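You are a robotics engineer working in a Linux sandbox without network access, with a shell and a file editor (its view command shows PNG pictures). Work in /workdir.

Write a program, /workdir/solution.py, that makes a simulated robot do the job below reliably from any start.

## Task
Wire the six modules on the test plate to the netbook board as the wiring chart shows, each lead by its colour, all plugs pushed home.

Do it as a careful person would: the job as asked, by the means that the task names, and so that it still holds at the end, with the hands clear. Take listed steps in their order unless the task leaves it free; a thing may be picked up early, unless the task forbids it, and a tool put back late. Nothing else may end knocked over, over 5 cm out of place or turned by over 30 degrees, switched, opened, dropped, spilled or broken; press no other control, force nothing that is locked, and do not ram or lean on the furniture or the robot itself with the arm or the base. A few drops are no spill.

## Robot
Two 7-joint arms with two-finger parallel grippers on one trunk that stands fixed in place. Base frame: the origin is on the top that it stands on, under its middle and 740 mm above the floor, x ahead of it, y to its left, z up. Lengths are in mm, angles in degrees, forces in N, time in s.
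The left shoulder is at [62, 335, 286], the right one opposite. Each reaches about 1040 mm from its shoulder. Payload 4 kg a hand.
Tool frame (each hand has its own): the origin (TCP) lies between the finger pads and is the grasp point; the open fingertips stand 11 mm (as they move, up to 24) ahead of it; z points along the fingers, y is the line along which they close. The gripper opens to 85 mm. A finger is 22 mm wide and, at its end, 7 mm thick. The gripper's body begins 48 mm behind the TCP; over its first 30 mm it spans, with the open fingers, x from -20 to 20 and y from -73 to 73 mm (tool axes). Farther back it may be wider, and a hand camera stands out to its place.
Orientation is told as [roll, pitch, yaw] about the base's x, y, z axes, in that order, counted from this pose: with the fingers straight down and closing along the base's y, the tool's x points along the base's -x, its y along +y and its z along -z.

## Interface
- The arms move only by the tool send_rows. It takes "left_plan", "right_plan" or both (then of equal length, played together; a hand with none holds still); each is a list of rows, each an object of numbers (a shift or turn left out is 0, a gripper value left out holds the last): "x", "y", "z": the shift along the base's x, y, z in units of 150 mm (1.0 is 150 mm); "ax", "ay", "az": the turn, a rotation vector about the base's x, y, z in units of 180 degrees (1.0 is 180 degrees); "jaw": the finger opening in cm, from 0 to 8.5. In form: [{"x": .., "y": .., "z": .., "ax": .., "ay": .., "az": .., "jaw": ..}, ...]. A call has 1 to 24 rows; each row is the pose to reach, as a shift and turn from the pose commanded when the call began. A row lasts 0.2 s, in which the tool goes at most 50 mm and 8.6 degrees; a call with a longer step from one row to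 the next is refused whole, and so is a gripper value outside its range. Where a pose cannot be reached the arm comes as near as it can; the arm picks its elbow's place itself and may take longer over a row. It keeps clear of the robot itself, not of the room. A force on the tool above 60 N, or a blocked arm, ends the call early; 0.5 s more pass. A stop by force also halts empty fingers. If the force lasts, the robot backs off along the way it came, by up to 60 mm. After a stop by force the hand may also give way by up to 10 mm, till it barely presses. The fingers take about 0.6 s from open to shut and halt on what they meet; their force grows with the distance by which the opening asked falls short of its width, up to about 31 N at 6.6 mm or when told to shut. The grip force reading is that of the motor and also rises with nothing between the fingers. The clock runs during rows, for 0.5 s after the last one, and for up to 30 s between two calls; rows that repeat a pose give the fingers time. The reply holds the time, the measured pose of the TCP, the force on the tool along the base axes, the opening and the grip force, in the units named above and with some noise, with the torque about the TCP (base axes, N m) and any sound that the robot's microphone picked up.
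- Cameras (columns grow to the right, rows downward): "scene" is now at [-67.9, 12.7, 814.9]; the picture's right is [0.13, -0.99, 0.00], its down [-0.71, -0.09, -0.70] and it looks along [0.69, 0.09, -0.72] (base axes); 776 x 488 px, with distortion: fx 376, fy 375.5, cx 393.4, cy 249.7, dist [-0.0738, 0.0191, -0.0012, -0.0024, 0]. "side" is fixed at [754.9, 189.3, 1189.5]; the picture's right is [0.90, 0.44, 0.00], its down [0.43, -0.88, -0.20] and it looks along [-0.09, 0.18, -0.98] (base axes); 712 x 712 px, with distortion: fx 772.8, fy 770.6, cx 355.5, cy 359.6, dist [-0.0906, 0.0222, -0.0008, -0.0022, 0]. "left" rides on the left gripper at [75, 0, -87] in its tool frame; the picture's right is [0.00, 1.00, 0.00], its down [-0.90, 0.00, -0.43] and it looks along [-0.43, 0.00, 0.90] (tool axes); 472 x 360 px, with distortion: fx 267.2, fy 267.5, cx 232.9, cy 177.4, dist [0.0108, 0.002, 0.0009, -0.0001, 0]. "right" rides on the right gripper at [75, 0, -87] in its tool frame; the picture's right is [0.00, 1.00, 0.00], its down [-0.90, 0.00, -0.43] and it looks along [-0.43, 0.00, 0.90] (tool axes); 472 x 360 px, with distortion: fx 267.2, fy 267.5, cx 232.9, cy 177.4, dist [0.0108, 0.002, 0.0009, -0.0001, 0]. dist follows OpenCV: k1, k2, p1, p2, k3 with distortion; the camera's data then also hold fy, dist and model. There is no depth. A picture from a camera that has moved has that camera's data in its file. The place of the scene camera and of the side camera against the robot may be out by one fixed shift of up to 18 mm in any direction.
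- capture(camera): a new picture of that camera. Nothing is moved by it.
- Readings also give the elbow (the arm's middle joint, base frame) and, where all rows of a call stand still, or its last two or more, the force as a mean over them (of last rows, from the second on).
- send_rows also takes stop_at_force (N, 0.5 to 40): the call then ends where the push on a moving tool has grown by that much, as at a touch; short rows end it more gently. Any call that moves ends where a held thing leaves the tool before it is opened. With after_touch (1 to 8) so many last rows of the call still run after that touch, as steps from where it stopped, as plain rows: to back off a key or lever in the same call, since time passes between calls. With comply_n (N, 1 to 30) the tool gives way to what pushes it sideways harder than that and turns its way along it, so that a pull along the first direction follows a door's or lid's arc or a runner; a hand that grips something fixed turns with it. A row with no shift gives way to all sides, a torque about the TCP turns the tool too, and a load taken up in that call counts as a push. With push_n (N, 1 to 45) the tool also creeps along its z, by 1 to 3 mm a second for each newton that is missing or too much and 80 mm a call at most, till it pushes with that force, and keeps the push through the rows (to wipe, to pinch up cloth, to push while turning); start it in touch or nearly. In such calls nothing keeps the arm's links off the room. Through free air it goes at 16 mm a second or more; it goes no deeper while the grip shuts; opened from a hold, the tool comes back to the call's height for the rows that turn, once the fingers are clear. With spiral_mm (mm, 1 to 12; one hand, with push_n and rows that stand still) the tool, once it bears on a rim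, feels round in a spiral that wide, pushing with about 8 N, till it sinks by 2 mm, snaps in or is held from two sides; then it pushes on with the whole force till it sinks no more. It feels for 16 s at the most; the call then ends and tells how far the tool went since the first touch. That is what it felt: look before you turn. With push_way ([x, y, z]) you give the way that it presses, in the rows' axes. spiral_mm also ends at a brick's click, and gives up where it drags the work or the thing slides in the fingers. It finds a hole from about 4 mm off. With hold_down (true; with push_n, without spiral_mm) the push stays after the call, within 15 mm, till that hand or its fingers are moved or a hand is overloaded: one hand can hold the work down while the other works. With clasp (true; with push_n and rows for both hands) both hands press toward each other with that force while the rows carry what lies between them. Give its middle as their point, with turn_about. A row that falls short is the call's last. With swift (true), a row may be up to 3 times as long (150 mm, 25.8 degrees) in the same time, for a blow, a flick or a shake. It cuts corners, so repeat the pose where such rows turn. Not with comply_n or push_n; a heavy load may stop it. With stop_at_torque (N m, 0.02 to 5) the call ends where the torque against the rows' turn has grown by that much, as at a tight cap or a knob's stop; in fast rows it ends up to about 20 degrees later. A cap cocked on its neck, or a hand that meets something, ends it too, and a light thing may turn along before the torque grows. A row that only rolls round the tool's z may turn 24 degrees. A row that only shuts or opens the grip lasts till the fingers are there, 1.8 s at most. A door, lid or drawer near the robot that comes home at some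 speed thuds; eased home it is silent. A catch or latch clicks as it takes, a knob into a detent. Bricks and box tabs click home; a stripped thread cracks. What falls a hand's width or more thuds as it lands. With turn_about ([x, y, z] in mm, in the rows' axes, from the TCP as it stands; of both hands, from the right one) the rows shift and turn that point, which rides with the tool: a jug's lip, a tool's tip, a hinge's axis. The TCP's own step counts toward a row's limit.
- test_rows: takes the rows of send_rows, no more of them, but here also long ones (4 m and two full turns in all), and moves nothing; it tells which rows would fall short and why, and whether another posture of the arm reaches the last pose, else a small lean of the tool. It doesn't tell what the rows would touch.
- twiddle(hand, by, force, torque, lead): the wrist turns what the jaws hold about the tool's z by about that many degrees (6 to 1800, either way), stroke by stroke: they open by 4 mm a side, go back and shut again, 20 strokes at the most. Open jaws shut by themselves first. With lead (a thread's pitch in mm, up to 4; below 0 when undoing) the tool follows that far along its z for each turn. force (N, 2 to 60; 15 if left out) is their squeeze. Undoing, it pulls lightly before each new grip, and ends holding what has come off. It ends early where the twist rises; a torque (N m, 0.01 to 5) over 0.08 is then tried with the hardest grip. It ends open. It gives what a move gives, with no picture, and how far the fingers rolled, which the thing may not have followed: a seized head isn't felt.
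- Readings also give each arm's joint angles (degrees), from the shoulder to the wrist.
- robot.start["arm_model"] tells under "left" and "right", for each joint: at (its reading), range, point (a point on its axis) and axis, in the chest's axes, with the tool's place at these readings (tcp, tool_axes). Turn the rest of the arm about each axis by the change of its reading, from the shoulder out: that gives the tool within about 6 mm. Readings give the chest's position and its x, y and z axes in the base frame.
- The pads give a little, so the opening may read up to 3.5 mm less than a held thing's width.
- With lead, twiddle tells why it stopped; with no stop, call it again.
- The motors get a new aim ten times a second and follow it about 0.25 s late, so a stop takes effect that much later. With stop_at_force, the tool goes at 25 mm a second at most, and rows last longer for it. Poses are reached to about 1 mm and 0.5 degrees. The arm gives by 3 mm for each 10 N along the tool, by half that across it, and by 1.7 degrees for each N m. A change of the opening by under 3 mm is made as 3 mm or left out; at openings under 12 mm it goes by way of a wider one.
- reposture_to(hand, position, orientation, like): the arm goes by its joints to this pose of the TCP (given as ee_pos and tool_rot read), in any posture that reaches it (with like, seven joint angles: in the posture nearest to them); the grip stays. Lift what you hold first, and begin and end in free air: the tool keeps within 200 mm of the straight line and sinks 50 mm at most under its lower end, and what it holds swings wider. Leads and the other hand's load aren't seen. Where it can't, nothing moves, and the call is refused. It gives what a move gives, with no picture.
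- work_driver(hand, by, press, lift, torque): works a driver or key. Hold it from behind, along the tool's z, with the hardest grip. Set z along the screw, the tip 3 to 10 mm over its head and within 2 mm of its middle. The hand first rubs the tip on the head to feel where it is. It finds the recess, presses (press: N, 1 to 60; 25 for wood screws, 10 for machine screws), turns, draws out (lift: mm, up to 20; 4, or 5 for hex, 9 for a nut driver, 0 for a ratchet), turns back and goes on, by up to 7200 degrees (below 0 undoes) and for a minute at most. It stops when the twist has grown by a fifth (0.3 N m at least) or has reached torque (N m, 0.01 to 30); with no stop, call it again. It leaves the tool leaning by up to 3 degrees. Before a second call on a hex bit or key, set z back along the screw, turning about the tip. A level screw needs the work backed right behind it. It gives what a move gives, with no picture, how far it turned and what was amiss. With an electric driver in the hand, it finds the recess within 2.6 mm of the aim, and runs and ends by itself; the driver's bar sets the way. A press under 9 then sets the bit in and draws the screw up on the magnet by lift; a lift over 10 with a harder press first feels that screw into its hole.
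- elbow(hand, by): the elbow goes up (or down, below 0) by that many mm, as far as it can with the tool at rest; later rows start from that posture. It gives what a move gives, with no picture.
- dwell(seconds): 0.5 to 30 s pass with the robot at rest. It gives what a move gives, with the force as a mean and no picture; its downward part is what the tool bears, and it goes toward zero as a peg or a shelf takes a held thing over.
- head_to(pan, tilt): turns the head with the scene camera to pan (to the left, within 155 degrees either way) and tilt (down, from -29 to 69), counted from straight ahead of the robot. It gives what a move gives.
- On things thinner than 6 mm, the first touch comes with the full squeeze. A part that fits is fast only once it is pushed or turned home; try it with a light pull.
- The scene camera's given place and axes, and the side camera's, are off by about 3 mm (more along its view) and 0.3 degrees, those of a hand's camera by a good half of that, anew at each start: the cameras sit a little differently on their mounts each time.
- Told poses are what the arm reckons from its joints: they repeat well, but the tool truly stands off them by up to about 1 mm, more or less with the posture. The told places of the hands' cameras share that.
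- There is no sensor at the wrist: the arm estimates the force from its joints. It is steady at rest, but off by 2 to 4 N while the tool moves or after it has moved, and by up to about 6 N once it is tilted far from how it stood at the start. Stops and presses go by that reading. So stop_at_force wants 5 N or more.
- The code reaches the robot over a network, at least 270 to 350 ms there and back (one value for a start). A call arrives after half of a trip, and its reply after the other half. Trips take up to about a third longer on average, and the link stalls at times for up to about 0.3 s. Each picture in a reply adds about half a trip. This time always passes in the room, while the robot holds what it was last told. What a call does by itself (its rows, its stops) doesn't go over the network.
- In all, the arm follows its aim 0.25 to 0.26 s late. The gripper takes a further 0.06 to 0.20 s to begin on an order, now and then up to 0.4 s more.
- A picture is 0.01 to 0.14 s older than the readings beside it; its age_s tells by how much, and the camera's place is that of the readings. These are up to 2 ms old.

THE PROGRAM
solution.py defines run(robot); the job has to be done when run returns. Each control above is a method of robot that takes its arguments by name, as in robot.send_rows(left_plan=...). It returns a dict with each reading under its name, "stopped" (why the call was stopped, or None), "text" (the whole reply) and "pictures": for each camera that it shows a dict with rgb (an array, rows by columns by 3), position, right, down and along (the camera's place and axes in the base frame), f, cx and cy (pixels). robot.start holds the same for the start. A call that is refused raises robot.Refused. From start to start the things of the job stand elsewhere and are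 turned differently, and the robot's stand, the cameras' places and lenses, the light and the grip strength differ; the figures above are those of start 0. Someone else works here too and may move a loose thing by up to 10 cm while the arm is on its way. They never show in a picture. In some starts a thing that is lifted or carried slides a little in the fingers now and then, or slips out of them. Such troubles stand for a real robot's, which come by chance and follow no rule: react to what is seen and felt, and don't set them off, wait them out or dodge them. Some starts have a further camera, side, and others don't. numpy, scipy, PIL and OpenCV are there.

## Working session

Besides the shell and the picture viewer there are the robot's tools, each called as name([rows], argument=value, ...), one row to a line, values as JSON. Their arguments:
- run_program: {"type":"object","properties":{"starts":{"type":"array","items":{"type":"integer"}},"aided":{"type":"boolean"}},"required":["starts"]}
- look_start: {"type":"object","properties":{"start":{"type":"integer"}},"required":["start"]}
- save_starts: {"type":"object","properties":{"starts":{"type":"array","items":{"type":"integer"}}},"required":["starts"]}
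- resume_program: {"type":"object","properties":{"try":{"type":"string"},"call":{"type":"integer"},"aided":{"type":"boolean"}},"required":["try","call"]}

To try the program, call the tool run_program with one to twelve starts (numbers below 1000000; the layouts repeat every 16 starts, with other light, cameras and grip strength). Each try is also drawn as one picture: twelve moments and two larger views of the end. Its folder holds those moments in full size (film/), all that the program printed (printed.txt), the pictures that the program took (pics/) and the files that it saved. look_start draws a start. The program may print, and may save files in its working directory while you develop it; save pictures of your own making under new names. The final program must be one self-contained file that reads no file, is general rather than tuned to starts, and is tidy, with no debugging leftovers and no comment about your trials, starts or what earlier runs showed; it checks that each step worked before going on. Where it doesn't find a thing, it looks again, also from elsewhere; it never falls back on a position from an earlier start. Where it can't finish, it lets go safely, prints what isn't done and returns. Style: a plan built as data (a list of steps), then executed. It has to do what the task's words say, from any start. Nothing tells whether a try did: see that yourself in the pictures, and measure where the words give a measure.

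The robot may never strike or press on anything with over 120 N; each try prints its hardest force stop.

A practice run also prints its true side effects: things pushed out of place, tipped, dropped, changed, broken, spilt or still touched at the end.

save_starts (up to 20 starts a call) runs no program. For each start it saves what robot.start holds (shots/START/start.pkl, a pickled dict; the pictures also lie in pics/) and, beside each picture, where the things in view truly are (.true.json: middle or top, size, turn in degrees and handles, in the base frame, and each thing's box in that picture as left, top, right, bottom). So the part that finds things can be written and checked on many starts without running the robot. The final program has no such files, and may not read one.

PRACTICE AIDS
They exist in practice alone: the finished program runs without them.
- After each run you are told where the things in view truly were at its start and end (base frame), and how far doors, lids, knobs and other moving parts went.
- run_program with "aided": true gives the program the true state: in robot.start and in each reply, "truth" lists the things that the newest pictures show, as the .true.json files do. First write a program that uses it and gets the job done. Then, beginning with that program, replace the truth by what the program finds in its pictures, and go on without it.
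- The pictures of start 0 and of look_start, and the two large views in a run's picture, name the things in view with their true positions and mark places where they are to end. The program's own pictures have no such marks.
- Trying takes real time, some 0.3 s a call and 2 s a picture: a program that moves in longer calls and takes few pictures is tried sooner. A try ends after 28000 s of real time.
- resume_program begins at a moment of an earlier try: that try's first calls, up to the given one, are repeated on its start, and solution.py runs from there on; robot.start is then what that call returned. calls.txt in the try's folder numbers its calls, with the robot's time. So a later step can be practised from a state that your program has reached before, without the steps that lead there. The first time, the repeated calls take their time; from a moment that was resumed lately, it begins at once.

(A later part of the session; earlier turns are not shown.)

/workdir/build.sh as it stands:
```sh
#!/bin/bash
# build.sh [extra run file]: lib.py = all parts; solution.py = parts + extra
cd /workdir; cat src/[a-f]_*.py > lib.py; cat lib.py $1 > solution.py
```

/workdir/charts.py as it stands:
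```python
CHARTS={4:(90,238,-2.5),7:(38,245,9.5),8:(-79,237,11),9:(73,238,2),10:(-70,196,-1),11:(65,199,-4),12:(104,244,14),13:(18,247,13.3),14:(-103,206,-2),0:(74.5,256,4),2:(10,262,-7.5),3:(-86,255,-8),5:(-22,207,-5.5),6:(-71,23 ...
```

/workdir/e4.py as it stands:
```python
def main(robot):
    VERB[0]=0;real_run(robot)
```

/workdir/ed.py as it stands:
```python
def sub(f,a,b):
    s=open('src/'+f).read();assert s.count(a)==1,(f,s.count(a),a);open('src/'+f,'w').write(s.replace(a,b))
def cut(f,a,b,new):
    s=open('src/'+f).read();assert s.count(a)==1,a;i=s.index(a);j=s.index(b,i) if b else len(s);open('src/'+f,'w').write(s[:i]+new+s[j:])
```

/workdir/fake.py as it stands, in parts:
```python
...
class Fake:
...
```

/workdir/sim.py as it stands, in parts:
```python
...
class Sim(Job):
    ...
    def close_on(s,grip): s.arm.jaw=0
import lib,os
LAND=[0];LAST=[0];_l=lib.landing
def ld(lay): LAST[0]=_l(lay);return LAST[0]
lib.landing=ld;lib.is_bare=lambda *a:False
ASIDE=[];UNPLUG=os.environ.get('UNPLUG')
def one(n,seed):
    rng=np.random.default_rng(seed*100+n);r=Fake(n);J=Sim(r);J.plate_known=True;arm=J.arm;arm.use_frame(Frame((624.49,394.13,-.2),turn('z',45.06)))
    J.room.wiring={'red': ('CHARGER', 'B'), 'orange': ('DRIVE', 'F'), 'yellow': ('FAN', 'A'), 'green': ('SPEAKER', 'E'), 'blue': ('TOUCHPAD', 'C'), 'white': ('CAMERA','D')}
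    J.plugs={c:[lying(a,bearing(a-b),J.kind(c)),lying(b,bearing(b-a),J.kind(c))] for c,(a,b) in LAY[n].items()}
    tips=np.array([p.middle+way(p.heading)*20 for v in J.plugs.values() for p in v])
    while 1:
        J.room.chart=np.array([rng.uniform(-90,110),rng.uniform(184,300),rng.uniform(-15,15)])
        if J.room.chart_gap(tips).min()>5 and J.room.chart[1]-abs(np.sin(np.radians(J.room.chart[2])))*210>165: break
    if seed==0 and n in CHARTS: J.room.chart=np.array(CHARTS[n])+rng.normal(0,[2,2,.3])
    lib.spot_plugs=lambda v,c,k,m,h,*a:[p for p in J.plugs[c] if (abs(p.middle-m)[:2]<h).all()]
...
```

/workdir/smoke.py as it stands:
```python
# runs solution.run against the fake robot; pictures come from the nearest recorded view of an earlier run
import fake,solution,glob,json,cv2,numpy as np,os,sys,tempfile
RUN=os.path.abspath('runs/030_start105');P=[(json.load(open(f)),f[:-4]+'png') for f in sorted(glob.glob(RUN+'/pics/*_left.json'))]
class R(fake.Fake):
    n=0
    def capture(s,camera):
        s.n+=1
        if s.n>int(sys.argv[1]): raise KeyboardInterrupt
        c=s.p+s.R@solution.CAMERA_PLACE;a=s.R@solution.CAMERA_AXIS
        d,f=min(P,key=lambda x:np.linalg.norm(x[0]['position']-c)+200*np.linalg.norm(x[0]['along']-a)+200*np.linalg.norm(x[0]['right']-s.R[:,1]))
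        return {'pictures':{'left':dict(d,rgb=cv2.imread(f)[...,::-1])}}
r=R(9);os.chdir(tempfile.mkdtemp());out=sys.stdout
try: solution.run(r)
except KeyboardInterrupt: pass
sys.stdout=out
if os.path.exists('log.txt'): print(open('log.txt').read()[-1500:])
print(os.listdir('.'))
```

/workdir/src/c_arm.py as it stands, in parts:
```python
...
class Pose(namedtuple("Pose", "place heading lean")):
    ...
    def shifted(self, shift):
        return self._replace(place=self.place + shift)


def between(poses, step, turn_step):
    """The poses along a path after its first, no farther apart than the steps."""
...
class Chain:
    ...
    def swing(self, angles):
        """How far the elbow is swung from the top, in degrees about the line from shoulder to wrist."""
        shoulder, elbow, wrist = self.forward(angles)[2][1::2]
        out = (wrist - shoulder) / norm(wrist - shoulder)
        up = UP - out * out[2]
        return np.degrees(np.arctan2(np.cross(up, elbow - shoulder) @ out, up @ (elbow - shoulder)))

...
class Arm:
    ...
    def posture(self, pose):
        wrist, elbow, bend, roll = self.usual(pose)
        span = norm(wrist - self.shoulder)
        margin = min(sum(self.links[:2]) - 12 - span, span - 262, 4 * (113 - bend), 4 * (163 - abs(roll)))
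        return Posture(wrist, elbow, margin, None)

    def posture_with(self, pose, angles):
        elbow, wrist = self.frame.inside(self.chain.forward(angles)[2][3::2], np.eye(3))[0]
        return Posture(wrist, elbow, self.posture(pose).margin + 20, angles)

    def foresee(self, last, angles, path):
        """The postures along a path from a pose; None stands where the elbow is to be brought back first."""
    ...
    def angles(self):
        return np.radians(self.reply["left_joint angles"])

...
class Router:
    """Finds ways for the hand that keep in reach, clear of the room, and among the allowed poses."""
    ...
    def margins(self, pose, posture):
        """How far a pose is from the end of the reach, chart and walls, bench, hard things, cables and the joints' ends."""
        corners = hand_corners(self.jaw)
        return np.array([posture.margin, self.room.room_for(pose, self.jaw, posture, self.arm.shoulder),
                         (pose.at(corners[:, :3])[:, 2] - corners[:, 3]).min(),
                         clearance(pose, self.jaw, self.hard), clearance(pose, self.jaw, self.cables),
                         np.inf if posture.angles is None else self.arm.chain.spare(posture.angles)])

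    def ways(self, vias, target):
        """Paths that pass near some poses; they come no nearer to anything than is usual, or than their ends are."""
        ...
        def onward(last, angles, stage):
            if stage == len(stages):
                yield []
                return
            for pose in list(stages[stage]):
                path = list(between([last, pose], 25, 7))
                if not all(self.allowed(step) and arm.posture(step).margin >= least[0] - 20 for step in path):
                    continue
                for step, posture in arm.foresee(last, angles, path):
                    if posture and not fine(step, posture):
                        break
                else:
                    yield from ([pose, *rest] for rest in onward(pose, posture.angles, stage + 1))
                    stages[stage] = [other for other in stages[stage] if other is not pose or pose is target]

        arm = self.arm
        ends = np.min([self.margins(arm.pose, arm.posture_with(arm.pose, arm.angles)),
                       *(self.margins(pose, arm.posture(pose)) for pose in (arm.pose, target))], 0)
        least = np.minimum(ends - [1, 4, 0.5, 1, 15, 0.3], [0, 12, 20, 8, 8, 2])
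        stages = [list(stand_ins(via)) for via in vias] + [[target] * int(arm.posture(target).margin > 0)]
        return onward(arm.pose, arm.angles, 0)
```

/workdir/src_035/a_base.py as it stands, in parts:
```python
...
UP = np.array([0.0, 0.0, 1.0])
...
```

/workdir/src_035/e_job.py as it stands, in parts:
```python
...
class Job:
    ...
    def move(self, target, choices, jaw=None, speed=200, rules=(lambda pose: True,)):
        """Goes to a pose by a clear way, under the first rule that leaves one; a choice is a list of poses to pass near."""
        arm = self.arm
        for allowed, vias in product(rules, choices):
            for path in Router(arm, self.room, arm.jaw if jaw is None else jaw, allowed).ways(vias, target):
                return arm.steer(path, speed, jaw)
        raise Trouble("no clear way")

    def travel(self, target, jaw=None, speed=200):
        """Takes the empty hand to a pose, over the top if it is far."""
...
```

```bash
cd /workdir && cat > why2.py <<'E'
from sim import *
_move=Job.move
def move(self,target,choices,jaw=None,speed=200,rules=(lambda p:True,)):
    try: return _move(self,target,choices,jaw,speed,rules)
    except Trouble:
        allowed=rules[-1];R=Router(self.arm,self.room,self.arm.jaw if jaw is None else jaw,allowed)
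        for p in [self.arm.pose,*choices[-1],target]: print(p.place.round(),round(p.heading),round(p.lean),R.margins(p,self.arm.posture(p)).round(),allowed(p),file=sys.stderr)
        print(np.degrees(self.arm.angles).round(),self.arm.chain.swing(self.arm.angles).round(),R.margins(self.arm.pose,self.arm.posture_with(self.arm.pose,self.arm.angles)).round(),file=sys.stderr)
        a=self.arm
        for c in choices:
          for p,po in a.foresee(a.pose,a.angles,between([a.pose,*c,target],25,7)):
            print('   ',*((p.place.round(),round(p.heading),round(p.lean),R.margins(p,po).round(),[r(p) for r in rules],np.degrees(po.angles).round(),round(a.chain.swing(po.angles))) if po else ['tidy']),file=sys.stderr)
        raise
Sim.move=move
for n in sys.argv[2:]:
    try:
        with contextlib.redirect_stdout(io.StringIO()): one(int(n),int(sys.argv[1]))
    except Trouble: pass
E
(OMP_NUM_THREADS=1 python3 why2.py 0 14 > /tmp/s1.txt 2>&1 &) ; OMP_NUM_THREADS=1 python3 why2.py 0 12 > /tmp/s2.txt 2>&1; sleep 30; cat /tmp/s1.txt; echo; head -60 /tmp/s2.txt
```

```text
[ 168. -135.   75.] 159 -52 [167.  34.  51.  47.  50.  inf] True
[133. -70. 166.] 159 -20 [ 87.  36. 140.  50.  50.  inf] True
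[ 83. -11. 176.] 270 -5 [ 39.  31. 151.  50.  50.  inf] True
[ 59. -15. 166.] 270 38 [179.  41. 140.  50.  50.  inf] True
[ 32. -38. 138.] 270 38 [201.  40. 113.  50.  46.  inf] True
[  10.   59.   16.   83.  120.   13. -148.] 13.0 [187.  32.  51.  47.  50.  27.]
    [ 161. -122.   93.] 159 -46 [181.  39.  68.  50.  50.  28.] [np.True_] [  23.   61.   44.   82.  105.  -13. -147.] 37
    [ 154. -109.  111.] 159 -39 [169.  40.  86.  50.  50.  17.] [np.True_] [  25.   61.   54.   79.  113.  -28. -158.] 45
    [147. -96. 129.] 159 -33 [151.  40. 103.  50.  50.  12.] [np.True_] [  24.   60.   58.   74.  120.  -40. -163.] 48
    tidy
    [140. -83. 147.] 159 -26 [130.  38. 121.  50.  50.   0.] [np.True_] [  12.   52.   36.   68.  151.  -42. -175.] 28
    [133. -70. 166.] 159 -20 [107.  36. 140.  50.  50.   0.] [np.True_] [  11.   53.   40.   61.  148.  -56. -175.] 31
    [130. -67. 166.] 166 -19 [102.  36. 140.  50.  50.   0.] [np.True_] [  14.   55.   49.   60.  143.  -60. -175.] 39
    tidy
    [127. -63. 167.] 173 -18 [ 96.  36. 141.  50.  50.   0.] [np.True_] [  12.   54.   42.   58.  152.  -61. -175.] 34
    [124. -59. 168.] 180 -17 [ 90.  35. 142.  50.  50.   0.] [np.True_] [  16.   58.   54.   56.  143.  -67. -175.] 45
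    tidy
    [121. -56. 168.] 187 -16 [ 83.  35. 142.  50.  50.   0.] [np.True_] [  12.   56.   42.   54.  155.  -66. -175.] 34
    [117. -52. 169.] 194 -15 [ 77.  34. 143.  50.  50.   0.] [np.True_] [  15.   59.   53.   52.  146.  -72. -175.] 45
    tidy
    [114. -48. 169.] 201 -14 [ 70.  33. 144.  50.  50.   0.] [np.True_] [  11.   57.   42.   49.  157.  -72. -175.] 35
    [111. -44. 170.] 208 -13 [ 65.  33. 144.  50.  50.   0.] [np.True_] [  13.   60.   52.   47.  148.  -77. -175.] 44
    tidy
    [108. -41. 171.] 215 -12 [ 60.  32. 145.  50.  50.   0.] [np.True_] [  10.   59.   42.   45.  157.  -79. -175.] 35
    [105. -37. 171.] 222 -12 [ 56.  31. 146.  50.  50.   0.] [np.True_] [  11.   61.   51.   43.  149.  -83. -175.] 44
    tidy
    [102. -33. 172.] 229 -11 [ 53.  30. 147.  50.  50.   0.] [np.True_] [   8.   60.   42.   41.  155.  -84. -175.] 36
    [ 99. -29. 172.] 235 -10 [ 51.  29. 147.  50.  50.   0.] [np.True_] [   9.   62.   51.   40.  148.  -88. -175.] 44
    tidy
    [ 96. -26. 173.] 242 -9 [ 50.  29. 148.  50.  50.   0.] [np.True_] [   7.   61.   43.   39.  153.  -88. -175.] 37
    [ 92. -22. 174.] 249 -8 [ 51.  28. 149.  50.  50.   0.] [np.True_] [   8.   62.   51.   38.  146.  -91. -175.] 45
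    tidy
    [ 89. -18. 174.] 256 -7 [ 52.  29. 150.  50.  50.   0.] [np.True_] [   6.   60.   44.   39.  150.  -90. -175.] 38
    [ 86. -15. 175.] 263 -6 [ 55.  28. 150.  50.  50.   0.] [np.True_] [   7.   62.   52.   39.  143.  -93. -175.] 46
    tidy
    [ 83. -11. 176.] 270 -5 [ 59.  29. 151.  50.  50.   0.] [np.True_] [   5.   59.   45.   42.  148.  -90. -175.] 39
    [ 80. -11. 174.] 270 1 [ 80.  28. 150.  50.  50.   0.] [np.True_] [   5.   61.   52.   41.  139.  -94. -175.] 45
    tidy
    [ 76. -12. 173.] 270 7 [102.  31. 148.  50.  50.   0.] [np.True_] [   4.   56.   47.   51.  138.  -86. -175.] 39
    [ 73. -12. 171.] 270 13 [123.  30. 146.  50.  50.   0.] [np.True_] [   4.   57.   53.   53.  128.  -89. -175.] 44
    tidy
    [ 69. -13. 170.] 270 20 [143.  35. 144.  50.  50.   0.] [np.True_] [   3.   51.   45.   66.  129.  -77. -175.] 34
    [ 66. -14. 168.] 270 26 [163.  34. 142.  50.  50.   0.] [np.True_] [   3.   53.   51.   68.  119.  -81. -175.] 39
    [ 63. -14. 167.] 270 32 [182.  33. 141.  50.  50.   0.] [np.True_] [   3.   54.   55.   72.  109.  -84. -175.] 43
    [ 59. -15. 166.] 270 38 [199.  32. 140.  50.  50.   0.] [np.True_] [   2.   55.   56.   78.  101.  -86. -175.] 44
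    [ 46. -26. 152.] 270 38 [210.  32. 126.  50.  47.   0.] [np.True_] [   5.   55.   58.   84.   96.  -84. -175.] 45
    [ 32. -38. 138.] 270 38 [221.  33. 113.  50.  46.   0.] [np.True_] [   8.   55.   59.   89.   93.  -82. -175.] 45

[-187. -127.   76.] 108 -46 [ 59. 128.  51.  49.  40.  inf] True
[-221.  -22.  340.] 108 -20 [203. 120. 314.  50.  50.  inf] True
[-22. -53. 332.] 189 0 [ 37. 103. 309.  50.  50.  inf] True
[177. -84. 325.] 270 44 [ 15.  79. 300.  50.  50.  inf] True
[196. -94. 219.] 270 44 [ 26.  82. 195.  50.  50.  inf] True
[ 29.  44.  26. 130.  36. -46. -28.] 17.0 [ 79. 124.  51.  49.  40.  15.]
    [-190. -118.   98.] 108 -44 [ 89. 120.  73.  50.  50.  15.] [np.True_, np.True_] [ 29.  38.  26. 130.  41. -38. -32.] 15
    [-193. -109.  120.] 108 -42 [ 93. 114.  95.  50.  50.  16.] [np.True_, np.True_] [ 27.  32.  23. 129.  48. -31. -37.] 12
    [-196. -101.  142.] 108 -40 [100. 106. 117.  50.  50.  17.] [np.True_, np.True_] [ 24.  27.  19. 128.  57. -23. -45.] 8
    [-199.  -92.  164.] 108 -37 [109.  96. 138.  50.  50.  19.] [np.True_, np.True_] [ 17.  22.   9. 126.  75. -14. -61.] 3
    [-202.  -83.  186.] 108 -35 [120.  90. 160.  50.  50.  18.] [np.True_, np.True_] [ 14.  18.   5. 123. 111. -12. -97.] 1
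    [-204.  -75.  208.] 108 -33 [134.  96. 182.  50.  50.  15.] [np.True_, np.True_] [  25.   15.   18.  121.  130.  -19. -117.] 5
    tidy
    [-207.  -66.  230.] 108 -31 [149. 125. 204.  50.  50.  19.] [np.True_, np.True_] [  60.   19.   64.  119.  123.  -36. -112.] 20
    [-210.  -57.  252.] 108 -29 [165. 126. 226.  50.  50.  17.] [np.True_, np.True_] [  65.   17.   69.  116.  133.  -40. -121.] 20
    [-213.  -48.  274.] 108 -26 [183. 127. 248.  50.  50.  15.] [np.True_, np.True_] [  71.   15.   75.  113.  141.  -45. -129.] 20
    [-216.  -40.  296.] 108 -24 [201. 124. 270.  50.  50.  14.] [np.True_, np.True_] [  75.   14.   79.  109.  147.  -50. -135.] 19
    [-219.  -31.  318.] 108 -22 [220. 120. 292.  50.  50.  12.] [np.True_, np.True_] [  79.   12.   83.  105.  152.  -56. -139.] 18
    [-221.  -22.  340.] 108 -20 [223. 116. 314.  50.  50.  11.] [np.True_, np.True_] [  82.   11.   85.  101.  156.  -62. -143.] 18
    [-206.  -25.  339.] 114 -17 [215. 131. 314.  50.  50.  17.] [np.True_, np.True_] [  74.   17.   83.   97.  153.  -66. -146.] 25
    [-190.  -27.  339.] 121 -15 [205. 132. 313.  50.  50.  22.] [np.True_, np.True_] [  68.   22.   81.   93.  151.  -71. -149.] 31
    [-174.  -30.  338.] 127 -12 [191. 133. 313.  50.  50.  22.] [np.True_, np.True_] [  62.   26.   80.   89.  149.  -76. -153.] 36
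    [-158.  -32.  338.] 134 -10 [176. 134. 312.  50.  50.  17.] [np.True_, np.True_] [  57.   30.   79.   84.  147.  -81. -158.] 41
    [-142.  -35.  337.] 140 -7 [160. 133. 312.  50.  50.  12.] [np.True_, np.True_] [  51.   34.   78.   79.  145.  -86. -163.] 45
    tidy
    [-126.  -37.  336.] 147 -5 [142. 117. 312.  50.  50.   0.] [np.True_, np.True_] [  36.   28.   51.   73.  159.  -84. -175.] 27
    [-110.  -40.  336.] 153 -2 [122. 121. 312.  50.  50.   0.] [np.True_, np.True_] [  34.   34.   57.   67.  153.  -91. -175.] 35
    [-94. -42. 335.] 160 0 [102. 123. 311.  50.  50.   0.] [np.True_, np.True_] [  32.   39.   63.   61.  145.  -98. -175.] 43
    tidy
    [-78. -45. 335.] 166 3 [ 82. 113. 310.  50.  50.   0.] [np.True_, np.True_] [  21.   39.   47.   54.  152.  -99. -175.] 33
    [-62. -47. 334.] 173 6 [ 64. 115. 309.  50.  50.   0.] [np.True_, np.True_] [  19.   45.   56.   47.  142. -107. -175.] 43
    tidy
    [-46. -50. 333.] 179 8 [ 46. 107. 308.  50.  50.   0.] [np.True_, np.True_] [  11.   45.   41.   40.  148. -109. -175.] 32
    [-30. -52. 333.] 186 11 [ 26. 106. 307.  50.  50.   0.] [np.True_, np.True_] [   8.   50.   47.   32.  138. -115. -175.] 39
    [-14. -55. 332.] 192 13 [  5. 103. 307.  50.  50.   0.] [np.True_, np.True_] [   3.   54.   50.   23.  130. -117. -175.] 44
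    [  2. -57. 332.] 199 16 [-32.  98. 306.  50.  50.   0.] [np.True_, np.True_] [  -3.   58.   50.   10.  124. -117. -175.] 43
    [ 17. -59. 331.] 205 18 [-28.  94. 305.  50.  50.   0.] [np.True_, np.True_] [  -8.   62.   48.    2.  120. -117. -175.] 17
    [ 33. -62. 330.] 212 21 [-22.  93. 304.  50.  50.   0.] [np.True_, np.True_] [  -9.   62.   49.    4.  117. -117. -175.] 33
    [ 49. -64. 330.] 218 24 [-15.  88. 304.  50.  50.   0.] [np.True_, np.True_] [ -13.   64.   47.    2.  113. -117. -175.] 15
    [ 65. -67. 329.] 225 26 [-15.  87. 303.  50.  50.   0.] [np.True_, np.True_] [ -14.   64.   47.    4.  111. -117. -175.] 30
    [ 81. -69. 329.] 231 29 [-15.  83. 303.  50.  50.   0.] [np.True_, np.True_] [ -18.   66.   45.    2.  107. -117. -175.] 13
    [ 97. -72. 328.] 238 31 [-12.  82. 302.  50.  50.   0.] [np.True_, np.True_] [ -18.   65.   44.    5.  105. -116. -175.] 32
    [113. -74. 327.] 244 34 [ -6.  79. 302.  50.  50.   0.] [np.True_, np.True_] [ -21.   66.   42.    3.  102. -114. -175.] 23
    [129. -77. 327.] 251 36 [  1.  79. 301.  50.  50.   0.] [np.True_, np.True_] [ -21.   65.   42.    6.  100. -111. -175.] 32
    [145. -79. 326.] 257 39 [ 11.  79. 301.  50.  50.   0.] [np.True_, np.True_] [ -21.   64.   41.   13.   99. -107. -175.] 35
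    [161. -82. 326.] 264 41 [ 22.  80. 301.  50.  50.   0.] [np.True_, np.True_] [ -19.   61.   42.   23.   98. -101. -175.] 36
    [177. -84. 325.] 270 44 [ 35.  82. 300.  50.  50.   0.] [np.True_, np.True_] [ -17.   59.   42.   33.   96.  -95. -175.] 36
    [181. -86. 304.] 270 44 [ 39.  85. 279.  50.  50.   0.] [np.True_, np.True_] [ -14.   57.   44.   40.   95.  -90. -175.] 37
    [185. -88. 283.] 270 44 [ 42.  87. 258.  50.  50.   0.] [np.True_, np.True_] [ -12.   57.   46.   43.   95.  -87. -175.] 39
    [189. -90. 262.] 270 44 [ 44.  89. 237.  50.  50.   0.] [np.True_, np.True_] [ -11.   58.   48.   43.   95.  -86. -175.] 41
    [192. -92. 241.] 270 44 [ 45.  90. 216.  50.  50.   0.] [np.True_, np.True_] [ -11.   60.   49.   42.   95.  -85. -175.] 42
    [196. -94. 219.] 270 44 [ 46.  90. 195.  50.  50.   0.] [np.True_, np.True_] [ -11.   62.   49.   41.   94.  -85. -175.] 43
    [-190. -118.   98.] 108 -44 [ 89. 120.  73.  50.  50.  15.] [np.True_, np.True_] [ 29.  38.  26. 130.  41. -38. -32.] 15
    [-193. -109.  120.] 108 -42 [ 93. 114.  95.  50.  50.  16.] [np.True_, np.True_] [ 27.  32.  23. 129.  48. -31. -37.] 12
    [-196. -101.  142.] 108 -40 [100. 106. 117.  50.  50.  17.] [np.True_, np.True_] [ 24.  27.  19. 128.  57. -23. -45.] 8
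    [-199.  -92.  164.] 108 -37 [109.  96. 138.  50.  50.  19.] [np.True_, np.True_] [ 17.  22.   9. 126.  75. -14. -61.] 3
    [-202.  -83.  186.] 108 -35 [120.  90. 160.  50.  50.  18.] [np.True_, np.True_] [ 14.  18.   5. 123. 111. -12. -97.] 1
    [-204.  -75.  208.] 108 -33 [134.  96. 182.  50.  50.  15.] [np.True_, np.True_] [  25.   15.   18.  121.  130.  -19. -117.] 5
    tidy
    [-207.  -66.  230.] 108 -31 [149. 125. 204.  50.  50.  19.] [np.True_, np.True_] [  60.   19.   64.  119.  123.  -36. -112.] 20
```

```bash
cd /workdir && python3 - <<'E'
from ed import *
sub('c_arm.py','''            for pose in list(stages[stage]):
                path''','''            for index, pose in enumerate(stages[stage]):
                path''')
sub('c_arm.py','''                    yield from ([pose, *rest] for rest in onward(pose, posture.angles, stage + 1))
                    stages[stage] = [other for other in stages[stage] if other is not pose or pose is target]
''','''                    state = stage, index, round(posture.angles[4] / np.pi)      # the wrist may arrive flipped either way
                    if state not in tried:
                        tried.add(state)
                        yield from ([pose, *rest] for rest in onward(pose, posture.angles, stage + 1))
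''')
sub('c_arm.py','''        arm = self.arm
        ends = np.min''','''        arm, tried = self.arm, set()
        ends = np.min''')
E
./build.sh /dev/null; python3 -c "import lib"
(OMP_NUM_THREADS=1 nohup python3 sim.py 0 14 > /tmp/s1.txt 2>&1 &) ; OMP_NUM_THREADS=1 nohup python3 sim.py 0 12 > /tmp/s2.txt 2>&1 ; sleep 40; cat /tmp/s1.txt /tmp/s2.txt; grep -h "no clear way" runs/03[02]_*/log.txt | wc -l;  grep -h "TROUBLE" runs/03[02]_*/log.txt | cut -c1-150
```

```text
14 FAIL Trouble('no clear way') move:1177 < move:73 < bring_over:1563 < second_end:1540 chart [-103.  204.   -2.] == orange   laid r 188.0 skew 0 slant 38 Entry(socket='F', heading=270)
12 FAIL Trouble('no clear way') move:1177 < move:73 < carry:1446 < lay_aside:1452 chart [105. 247.  14.] == orange   aside Pose(place=array([ 244.59460272, -140.        ,   27.78453869]), heading=180, lean=-46)
5
TROUBLE 529.1 second_end < execute [-100.   14.  116.] 90 32 gap 26.7
TROUBLE 550.3 measure < second_end < execute [-112.  169.  102.] 300 -25 gap 85.3
TROUBLE 540.7 second_end < execute [ 31.  58. 117.] 270 33 gap 26.9
TROUBLE 563.6 measure < second_end < execute [ -63. -138.   86.] 61 -25 gap 85.0
TROUBLE 1030.3 halt < go < go < steer < move < carry [ 17.  26. 224.] 268 3 gap 17.2
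TROUBLE 1073.1 measure < first_end < second_end < execute [   7. -166.   91.] 177 -25 gap 85.1
TROUBLE 1123.8 measure < first_end < second_end < execute [-107. -163.  107.] 223 -25 gap 85.1
TROUBLE 1190.7 first_end < second_end < execute [ 57.  24. 200.] 225 -20 gap 85.1
TROUBLE 1237.9 measure < first_end < second_end < execute [-144. -180.   77.] 202 -46 gap 85.1
TROUBLE 1272.3 chosen < first_end < second_end < execute [-202.   -9.  107.] 58 -25 gap 85.1
TROUBLE 1322.0 measure < first_end < execute [-121. -149.   89.] 189 -42 gap 85.1
TROUBLE 1343.4 move < travel < recentre < first_end < execute [-147. -153.  268.] 189 -42 gap 85.1
TROUBLE 1423.6 measure < first_end < execute [  35. -147.  107.] 168 -25 gap 85.1
TROUBLE 1473.1 measure < first_end < execute [-115. -186.   93.] 203 -46 gap 85.1
TROUBLE 1527.2 first_end < execute [ 64.  61. 200.] 225 -20 gap 85.1
TROUBLE 1557.1 chosen < first_end < execute [-203.   -8.  107.] 58 -25 gap 85.1
TROUBLE 1599.4 chosen < first_end < second_end < execute [-185.  -29.   99.] 64 -25 gap 85.1
TROUBLE 1646.7 measure < first_end < second_end < execute [   5. -166.   91.] 178 -25 gap 85.1
TROUBLE 1713.3 halt < go < go < settle < grasp < first_end [ -73. -103.   33.] 183 2 gap 37.0
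TROUBLE 1767.1 measure < first_end < second_end < execute [-116. -185.   93.] 202 -46 gap 85.1
TROUBLE 1831.1 measure < first_end < second_end < execute [-75. -80.  84.] 9 25 gap 85.1
TROUBLE 1910.9 measure < first_end < second_end < execute [ 15. -80.  91.] 24 -25 gap 85.1
TROUBLE 85.6 halt < go < go < settle < grasp < first_end [-253.  124.   25.] 262 -59 gap 35.3
TROUBLE 473.3 first_end < execute [ 243. -140.   75.] 180 -58 gap 30.8
TROUBLE 509.4 measure < first_end < execute [ 198. -159.   76.] 183 -58 gap 85.0
TROUBLE 537.2 measure < first_end < execute [ 180. -188.   76.] 181 -58 gap 85.0
TROUBLE 609.4 first_end < execute [ 57.  24. 200.] 225 -20 gap 85.0
TROUBLE 658.4 measure < first_end < execute [-149. -177.   77.] 199 -46 gap 85.0
TROUBLE 718.5 first_end < execute [ 27.  61. 200.] 225 -20 gap 85.0
TROUBLE 741.6 measure < first_end < second_end < execute [ 202. -180.   68.] 181 -58 gap 85.0
TROUBLE 770.9 measure < first_end < second_end < execute [ 199. -160.   76.] 184 -58 gap 85.0
TROUBLE 808.5 measure < first_end < second_end < execute [-217.  -32.  107.] 87 -25 gap 85.0
TROUBLE 851.5 measure < first_end < second_end < execute [-191.  -38.  107.] 103 -25 gap 85.0
TROUBLE 910.0 measure < first_end < second_end < execute [-151. -176.   77.] 199 -46 gap 85.0
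TROUBLE 970.7 first_end < second_end < execute [ 27.  61. 200.] 225 -20 gap 85.0
TROUBLE 1062.4 first_end < execute [-300.   89.   80.] 270 -25 gap 24.8
TROUBLE 1624.2 measure < second_end < execute [-196.  -32.   94.] 29 -25 gap 85.0
TROUBLE 446.1 measure < second_end < execute [ -67. -120.   94.] 63 -25 gap 85.1
TROUBLE 806.1 move < travel < view_from < measure < second_end < execute [206.  20. 187.] 185 -20 gap 85.1
TROUBLE 814.4 move < travel < view_from < look_near < trailing_end < second_end [206.  20. 307.] 185 -20 gap 85.1
TROUBLE 483.1 second_end < execute [-100.   15.  119.] 90 32 gap 26.9
TROUBLE 745.4 chosen < first_end < wire < carry_out [240. -60.  74.] 142 -52 gap 85.2
TROUBLE 583.3 first_end < wire < carry_out [-300.  129.   80.] 270 -25 gap 24.9
TROUBLE 523.4 second_end < wire < carry_out [ 32.  57. 117.] 270 33 gap 26.7
TROUBLE 601.4 second_end < wire < carry_out [ 32.  57. 117.] 270 33 gap 26.7
TROUBLE 681.2 second_end < wire < carry_out [ 32.  57. 117.] 270 33 gap 26.7
TROUBLE 769.9 second_end < wire < carry_out [ 32.  58. 117.] 270 33 gap 26.7
TROUBLE 838.3 second_end < wire < carry_out [ 32.  57. 117.] 270 33 gap 26.7
TROUBLE 866.9 chosen < second_end < wire < carry_out [ -11. -124.   83.] 40 -25 gap 85.2
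TROUBLE 944.9 second_end < wire < carry_out [ 243. -140.   75.] 180 -58 gap 30.7
TROUBLE 1010.1 first_end < wire < carry_out [ 245. -140.   73.] 180 -58 gap 30.7
TROUBLE 112.1 halt < go < go < steer < move < move [ 29. -63. 273.] 238 23 gap 17.3
TROUBLE 189.7 halt < go < go < first_end < wire < carry_out [ -48. -162.   76.] 221 -46 gap 0.0
TROUBLE 244.7 first_end < wire < carry_out [ 23.  37. 204.] 225 -20 gap 85.1
TROUBLE 299.9 first_end < wire < carry_out [ 57.  24. 204.] 225 -20 gap 85.1
TROUBLE 349.6 first_end < wire < carry_out [ 64.  61. 204.] 225 -20 gap 85.1
TROUBLE 404.6 first_end < wire < carry_out [ 27.  61. 204.] 225 -20 gap 85.1
TROUBLE 458.4 first_end < wire < carry_out [ 33.  24. 204.] 225 -20 gap 85.1
TROUBLE 522.1 first_end < wire < carry_out [ 68.  37. 204.] 225 -20 gap 85.1
TROUBLE 718.7 check_hold < close_on < insert < second_end < wire < carry_out [-101.  -51.   64.] 270 38 gap 0.0
TROUBLE 805.9 second_end < wire < carry_out [-32. -58. 119.] 90 32 gap 26.9
TROUBLE 890.1 second_end < wire < carry_out [-31.  57. 118.] 270 33 gap 26.9
TROUBLE 964.2 second_end < wire < carry_out [-32.  59. 115.] 270 33 gap 26.9
TROUBLE 1055.7 second_end < wire < carry_out [-32. -56. 118.] 90 32 gap 26.9
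TROUBLE 1142.1 second_end < wire < carry_out [-32. -55. 119.] 90 32 gap 26.9
TROUBLE 1238.0 second_end < wire < carry_out [-32. -55. 120.] 90 32 gap 26.9
TROUBLE 1330.9 check_hold < close_on < insert < seat_first < second_end < wire [-32. -19.  65.] 90 32 gap 9.1
TROUBLE 1672.2 move < move < travel < recentre < first_end < wire [-93. -22. 108.] 330 46 gap 20.8
TROUBLE 2041.5 first_end < wire < carry_out [ 45.  45. 196.] 225 -20 gap 85.1
TROUBLE 2095.7 first_end < wire < carry_out [ 41.  69. 204.] 225 -20 gap 85.1
TROUBLE 2150.3 first_end < wire < carry_out [ 23.  37. 204.] 225 -20 gap 85.1
TROUBLE 2205.9 first_end < wire < carry_out [ 57.  24. 204.] 225 -20 gap 85.1
TROUBLE 2257.1 first_end < wire < carry_out [ 64.  61. 204.] 225 -20 gap 85.1
TROUBLE 2313.7 first_end < wire < carry_out [ 27.  61. 204.] 225 -20 gap 85.1
TROUBLE 2368.4 first_end < wire < carry_out [ 33.  24. 204.] 225 -20 gap 85.1
TROUBLE 2432.9 first_end < wire < carry_out [ 68.  37. 204.] 225 -20 gap 85.1
TROUBLE 2490.4 measure < first_end < wire < carry_out [-110.  -59.   89.] 198 -46 gap 85.1
TROUBLE 2545.7 check_hold < close_on < grasp < first_end < wire < carry_out [-85.  -7.  36.] 177 -45 gap 22.1
TROUBLE 2855.8 first_end < wire < carry_out [ 45.  45. 196.] 225 -20 gap 85.1
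TROUBLE 2909.4 first_end < wire < carry_out [ 41.  69. 204.] 225 -20 gap 85.1
TROUBLE 2963.4 first_end < wire < carry_out [ 23.  37. 204.] 225 -20 gap 85.1
TROUBLE 3026.2 first_end < wire < carry_out [ 57.  24. 204.] 225 -20 gap 85.1
TROUBLE 3075.2 first_end < wire < carry_out [ 64.  61. 204.] 225 -20 gap 85.1
TROUBLE 3131.0 first_end < wire < carry_out [ 27.  61. 204.] 225 -20 gap 85.1
TROUBLE 3184.6 first_end < wire < carry_out [ 33.  24. 204.] 225 -20 gap 85.1
TROUBLE 3233.6 first_end < wire < carry_out [ 68.  37. 204.] 225 -20 gap 85.1
TROUBLE 386.3 move < move < carry < seat_first < first_end < wire [ 257. -102.   69.] 101 -52 gap 17.2
TROUBLE 738.2 halt < go < go < settle < grasp < first_end [306. 151.  27.] 292 25 gap 29.6
TROUBLE 777.0 halt < go < go < settle < grasp < first_end [213. -76.  27.] 13 26 gap 30.4
TROUBLE 814.4 halt < go < go < settle < grasp < first_end [306. 152.  27.] 294 25 gap 29.2
TROUBLE 853.2 halt < go < go < settle < grasp < first_end [214. -75.  27.] 15 25 gap 33.5
TROUBLE 916.4 first_end < wire < carry_out [ 64.  61. 204.] 225 -20 gap 85.0
TROUBLE 971.5 first_end < wire < carry_out [ 27.  61. 204.] 225 -20 gap 85.0
TROUBLE 1025.6 first_end < wire < carry_out [ 33.  24. 204.] 225 -20 gap 85.0
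TROUBLE 1075.3 first_end < wire < carry_out [ 68.  37. 204.] 225 -20 gap 85.0
TROUBLE 1257.9 halt < go < go < settle < grasp < first_end [306. 151.  27.] 292 26 gap 29.2
TROUBLE 1295.8 halt < go < go < settle < grasp < first_end [213. -75.  26.] 13 25 gap 33.9
TROUBLE 1334.1 halt < go < go < settle < grasp < first_end [306. 150.  27.] 294 25 gap 30.0
TROUBLE 1374.7 halt < go < go < settle < grasp < first_end [213. -75.  26.] 14 25 gap 33.5
TROUBLE 1438.4 first_end < wire < carry_out [ 64.  61. 204.] 225 -20 gap 85.0
TROUBLE 1494.6 first_end < wire < carry_out [ 27.  61. 204.] 225 -20 gap 85.0
TROUBLE 1549.9 first_end < wire < carry_out [ 33.  24. 204.] 225 -20 gap 85.0
TROUBLE 1614.1 first_end < wire < carry_out [ 68.  37. 204.] 225 -20 gap 85.0
TROUBLE 1659.8 halt < go < go < settle < grasp < first_end [307. 151.  27.] 292 25 gap 29.6
TROUBLE 1700.0 halt < go < go < settle < grasp < first_end [213. -77.  26.] 14 25 gap 33.9
TROUBLE 1745.8 halt < go < go < settle < grasp < first_end [306. 151.  27.] 294 25 gap 30.0
TROUBLE 1785.3 halt < go < go < settle < grasp < first_end [214. -75.  26.] 15 25 gap 33.5
TROUBLE 1849.8 first_end < wire < carry_out [ 64.  61. 204.] 225 -20 gap 85.0
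TROUBLE 1905.7 first_end < wire < carry_out [ 27.  61. 204.] 225 -20 gap 85.0
TROUBLE 1961.5 first_end < wire < carry_out [ 33.  24. 204.] 225 -20 gap 85.0
TROUBLE 2011.5 first_end < wire < carry_out [ 68.  37. 204.] 225 -20 gap 85.0
```

```bash
cd /workdir
python3 - <<'E'
s=open('/workdir/sim.py').read()
s=s.replace("import lib,os\n","""import lib,os
def dumping(name):
    f=getattr(Job,name)
    def g(s,*a):
        a_=s.arm;r=s.robot;st=pickle.dumps((name,a,dict(r.__dict__,log=[],start={k:v for k,v in r.start.items() if k!='pictures'}),{k:v for k,v in a_.__dict__.items() if k not in('robot',)},s.room))
        try: return f(s,*a)
        except Trouble:
            open(f'/tmp/nw_{name}_{CUR[0]}_{r.t:.0f}.pkl','wb').write(st);raise
    setattr(Sim,name,g)
CUR=[''];dumping('carry');dumping('bring_over')
""").replace("    rng=np.random.default_rng(seed*100+n);","    CUR[0]=f'{seed}_{n}';rng=np.random.default_rng(seed*100+n);")
open('/workdir/sim.py','w').write(s)
E
cat > rp.py <<'E'
from sim import *
import glob
def load(f):
    name,a,rd,ad,room=pickle.load(open(f,'rb'));r=Fake(0);r.__dict__.update(rd);J=Sim(r);J.arm.__dict__.update(ad);J.room=room;J.plate_known=True
    return J,name,a
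if __name__=='__main__':
  for f in sys.argv[1:] or sorted(glob.glob('/tmp/nw_*')):
    J,name,a=load(f);t=time.time();q0=np.degrees(J.arm.angles).round();T=J.robot.t
    try: getattr(Job,name)(J,*a);res='ok'
    except Trouble as e: res=str(e)
    print(f,res,round(time.time()-t),'s',round(J.robot.t-T),q0,np.degrees(J.arm.angles).round())
E
(OMP_NUM_THREADS=1 nohup python3 sim.py 0 14 > /tmp/s1.txt 2>&1 &) ; OMP_NUM_THREADS=1 nohup python3 sim.py 0 12 > /tmp/s2.txt 2>&1 ; sleep 20; cat /tmp/s1.txt /tmp/s2.txt | cut -c1-100; ls /tmp/nw_*; OMP_NUM_THREADS=1 python3 rp.py
```

```text
14 FAIL Trouble('no clear way') move:1177 < move:73 < bring_over:1563 < g:26 chart [-103.  204.   -2
12 FAIL Trouble('no clear way') move:1177 < move:73 < carry:1446 < g:26 chart [105. 247.  14.] == or
/tmp/nw_bring_over_0_14_214.pkl
/tmp/nw_carry_0_12_170.pkl
/tmp/nw_bring_over_0_14_214.pkl no clear way 1 s 2 [  11.   66.   16.   76.  118.   13. -148.] [  10.   59.   16.   83.  120.   13. -148.]
/tmp/nw_carry_0_12_170.pkl no clear way 37 s 0 [ 29.  44.  26. 130.  36. -46. -28.] [ 29.  44.  26. 130.  36. -46. -28.]
```

```bash
cd /workdir && python3 - <<'E'
from ed import *
sub('e_job.py','''        """Goes to a pose by a clear way, under the first rule that leaves one; a choice is a list of poses to pass near."""
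        arm = self.arm
        for allowed, vias in product(rules, choices):
            for path in Router(arm, self.room, arm.jaw if jaw is None else jaw, allowed).ways(vias, target):
''','''        """Goes to a pose by a clear way, under the first rule that leaves one; a choice is a list of poses to pass near.

        Failing that, the hand swerves first, so that the wrist passes its dead point on another side."""
        arm = self.arm
        swerves = [[arm.pose._replace(heading=arm.pose.heading + swing).shifted(UP * 15)] for swing in (35, -35)]
        for swerve, allowed, vias in product([[], *swerves], rules, choices):
            for path in Router(arm, self.room, arm.jaw if jaw is None else jaw, allowed).ways(swerve + vias, target):
''')
E
./build.sh /dev/null; OMP_NUM_THREADS=1 python3 rp.py
```

```text
      dev 4.0 at z 123.0
      dev 4.0 at z 123.0
/tmp/nw_bring_over_0_14_214.pkl ok 1 s 16 [  11.   66.   16.   76.  118.   13. -148.] [-26.  48.  -6.  91. -55.  38. -69.]
      dev 23.0 at z 190.0
      dev 3.0 at z 332.0
      dev 4.0 at z 332.0
/tmp/nw_carry_0_12_170.pkl ok 38 s 9 [ 29.  44.  26. 130.  36. -46. -28.] [ 34.  47.  57.  54. -24.  76. -38.]
```

```bash
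cd /workdir && cat dev.py e4.py > /tmp/run.py; ./build.sh /tmp/run.py; OMP_NUM_THREADS=1 python3 smoke.py 17 | tail -5; cp -r src src_036
(OMP_NUM_THREADS=1 nohup python3 sim.py 0 14 12 0 2 4 6 8 10 > /tmp/s1.txt 2>&1 &) ; (OMP_NUM_THREADS=1 nohup python3 sim.py 0 1 3 5 7 9 11 13 15 > /tmp/s2.txt 2>&1 &)
```

```text
      dev 1.0 at z 260.0
      dev 1.0 at z 150.0
      dev 1.0 at z 150.0

['log.txt', 'trouble_52.pkl']
```

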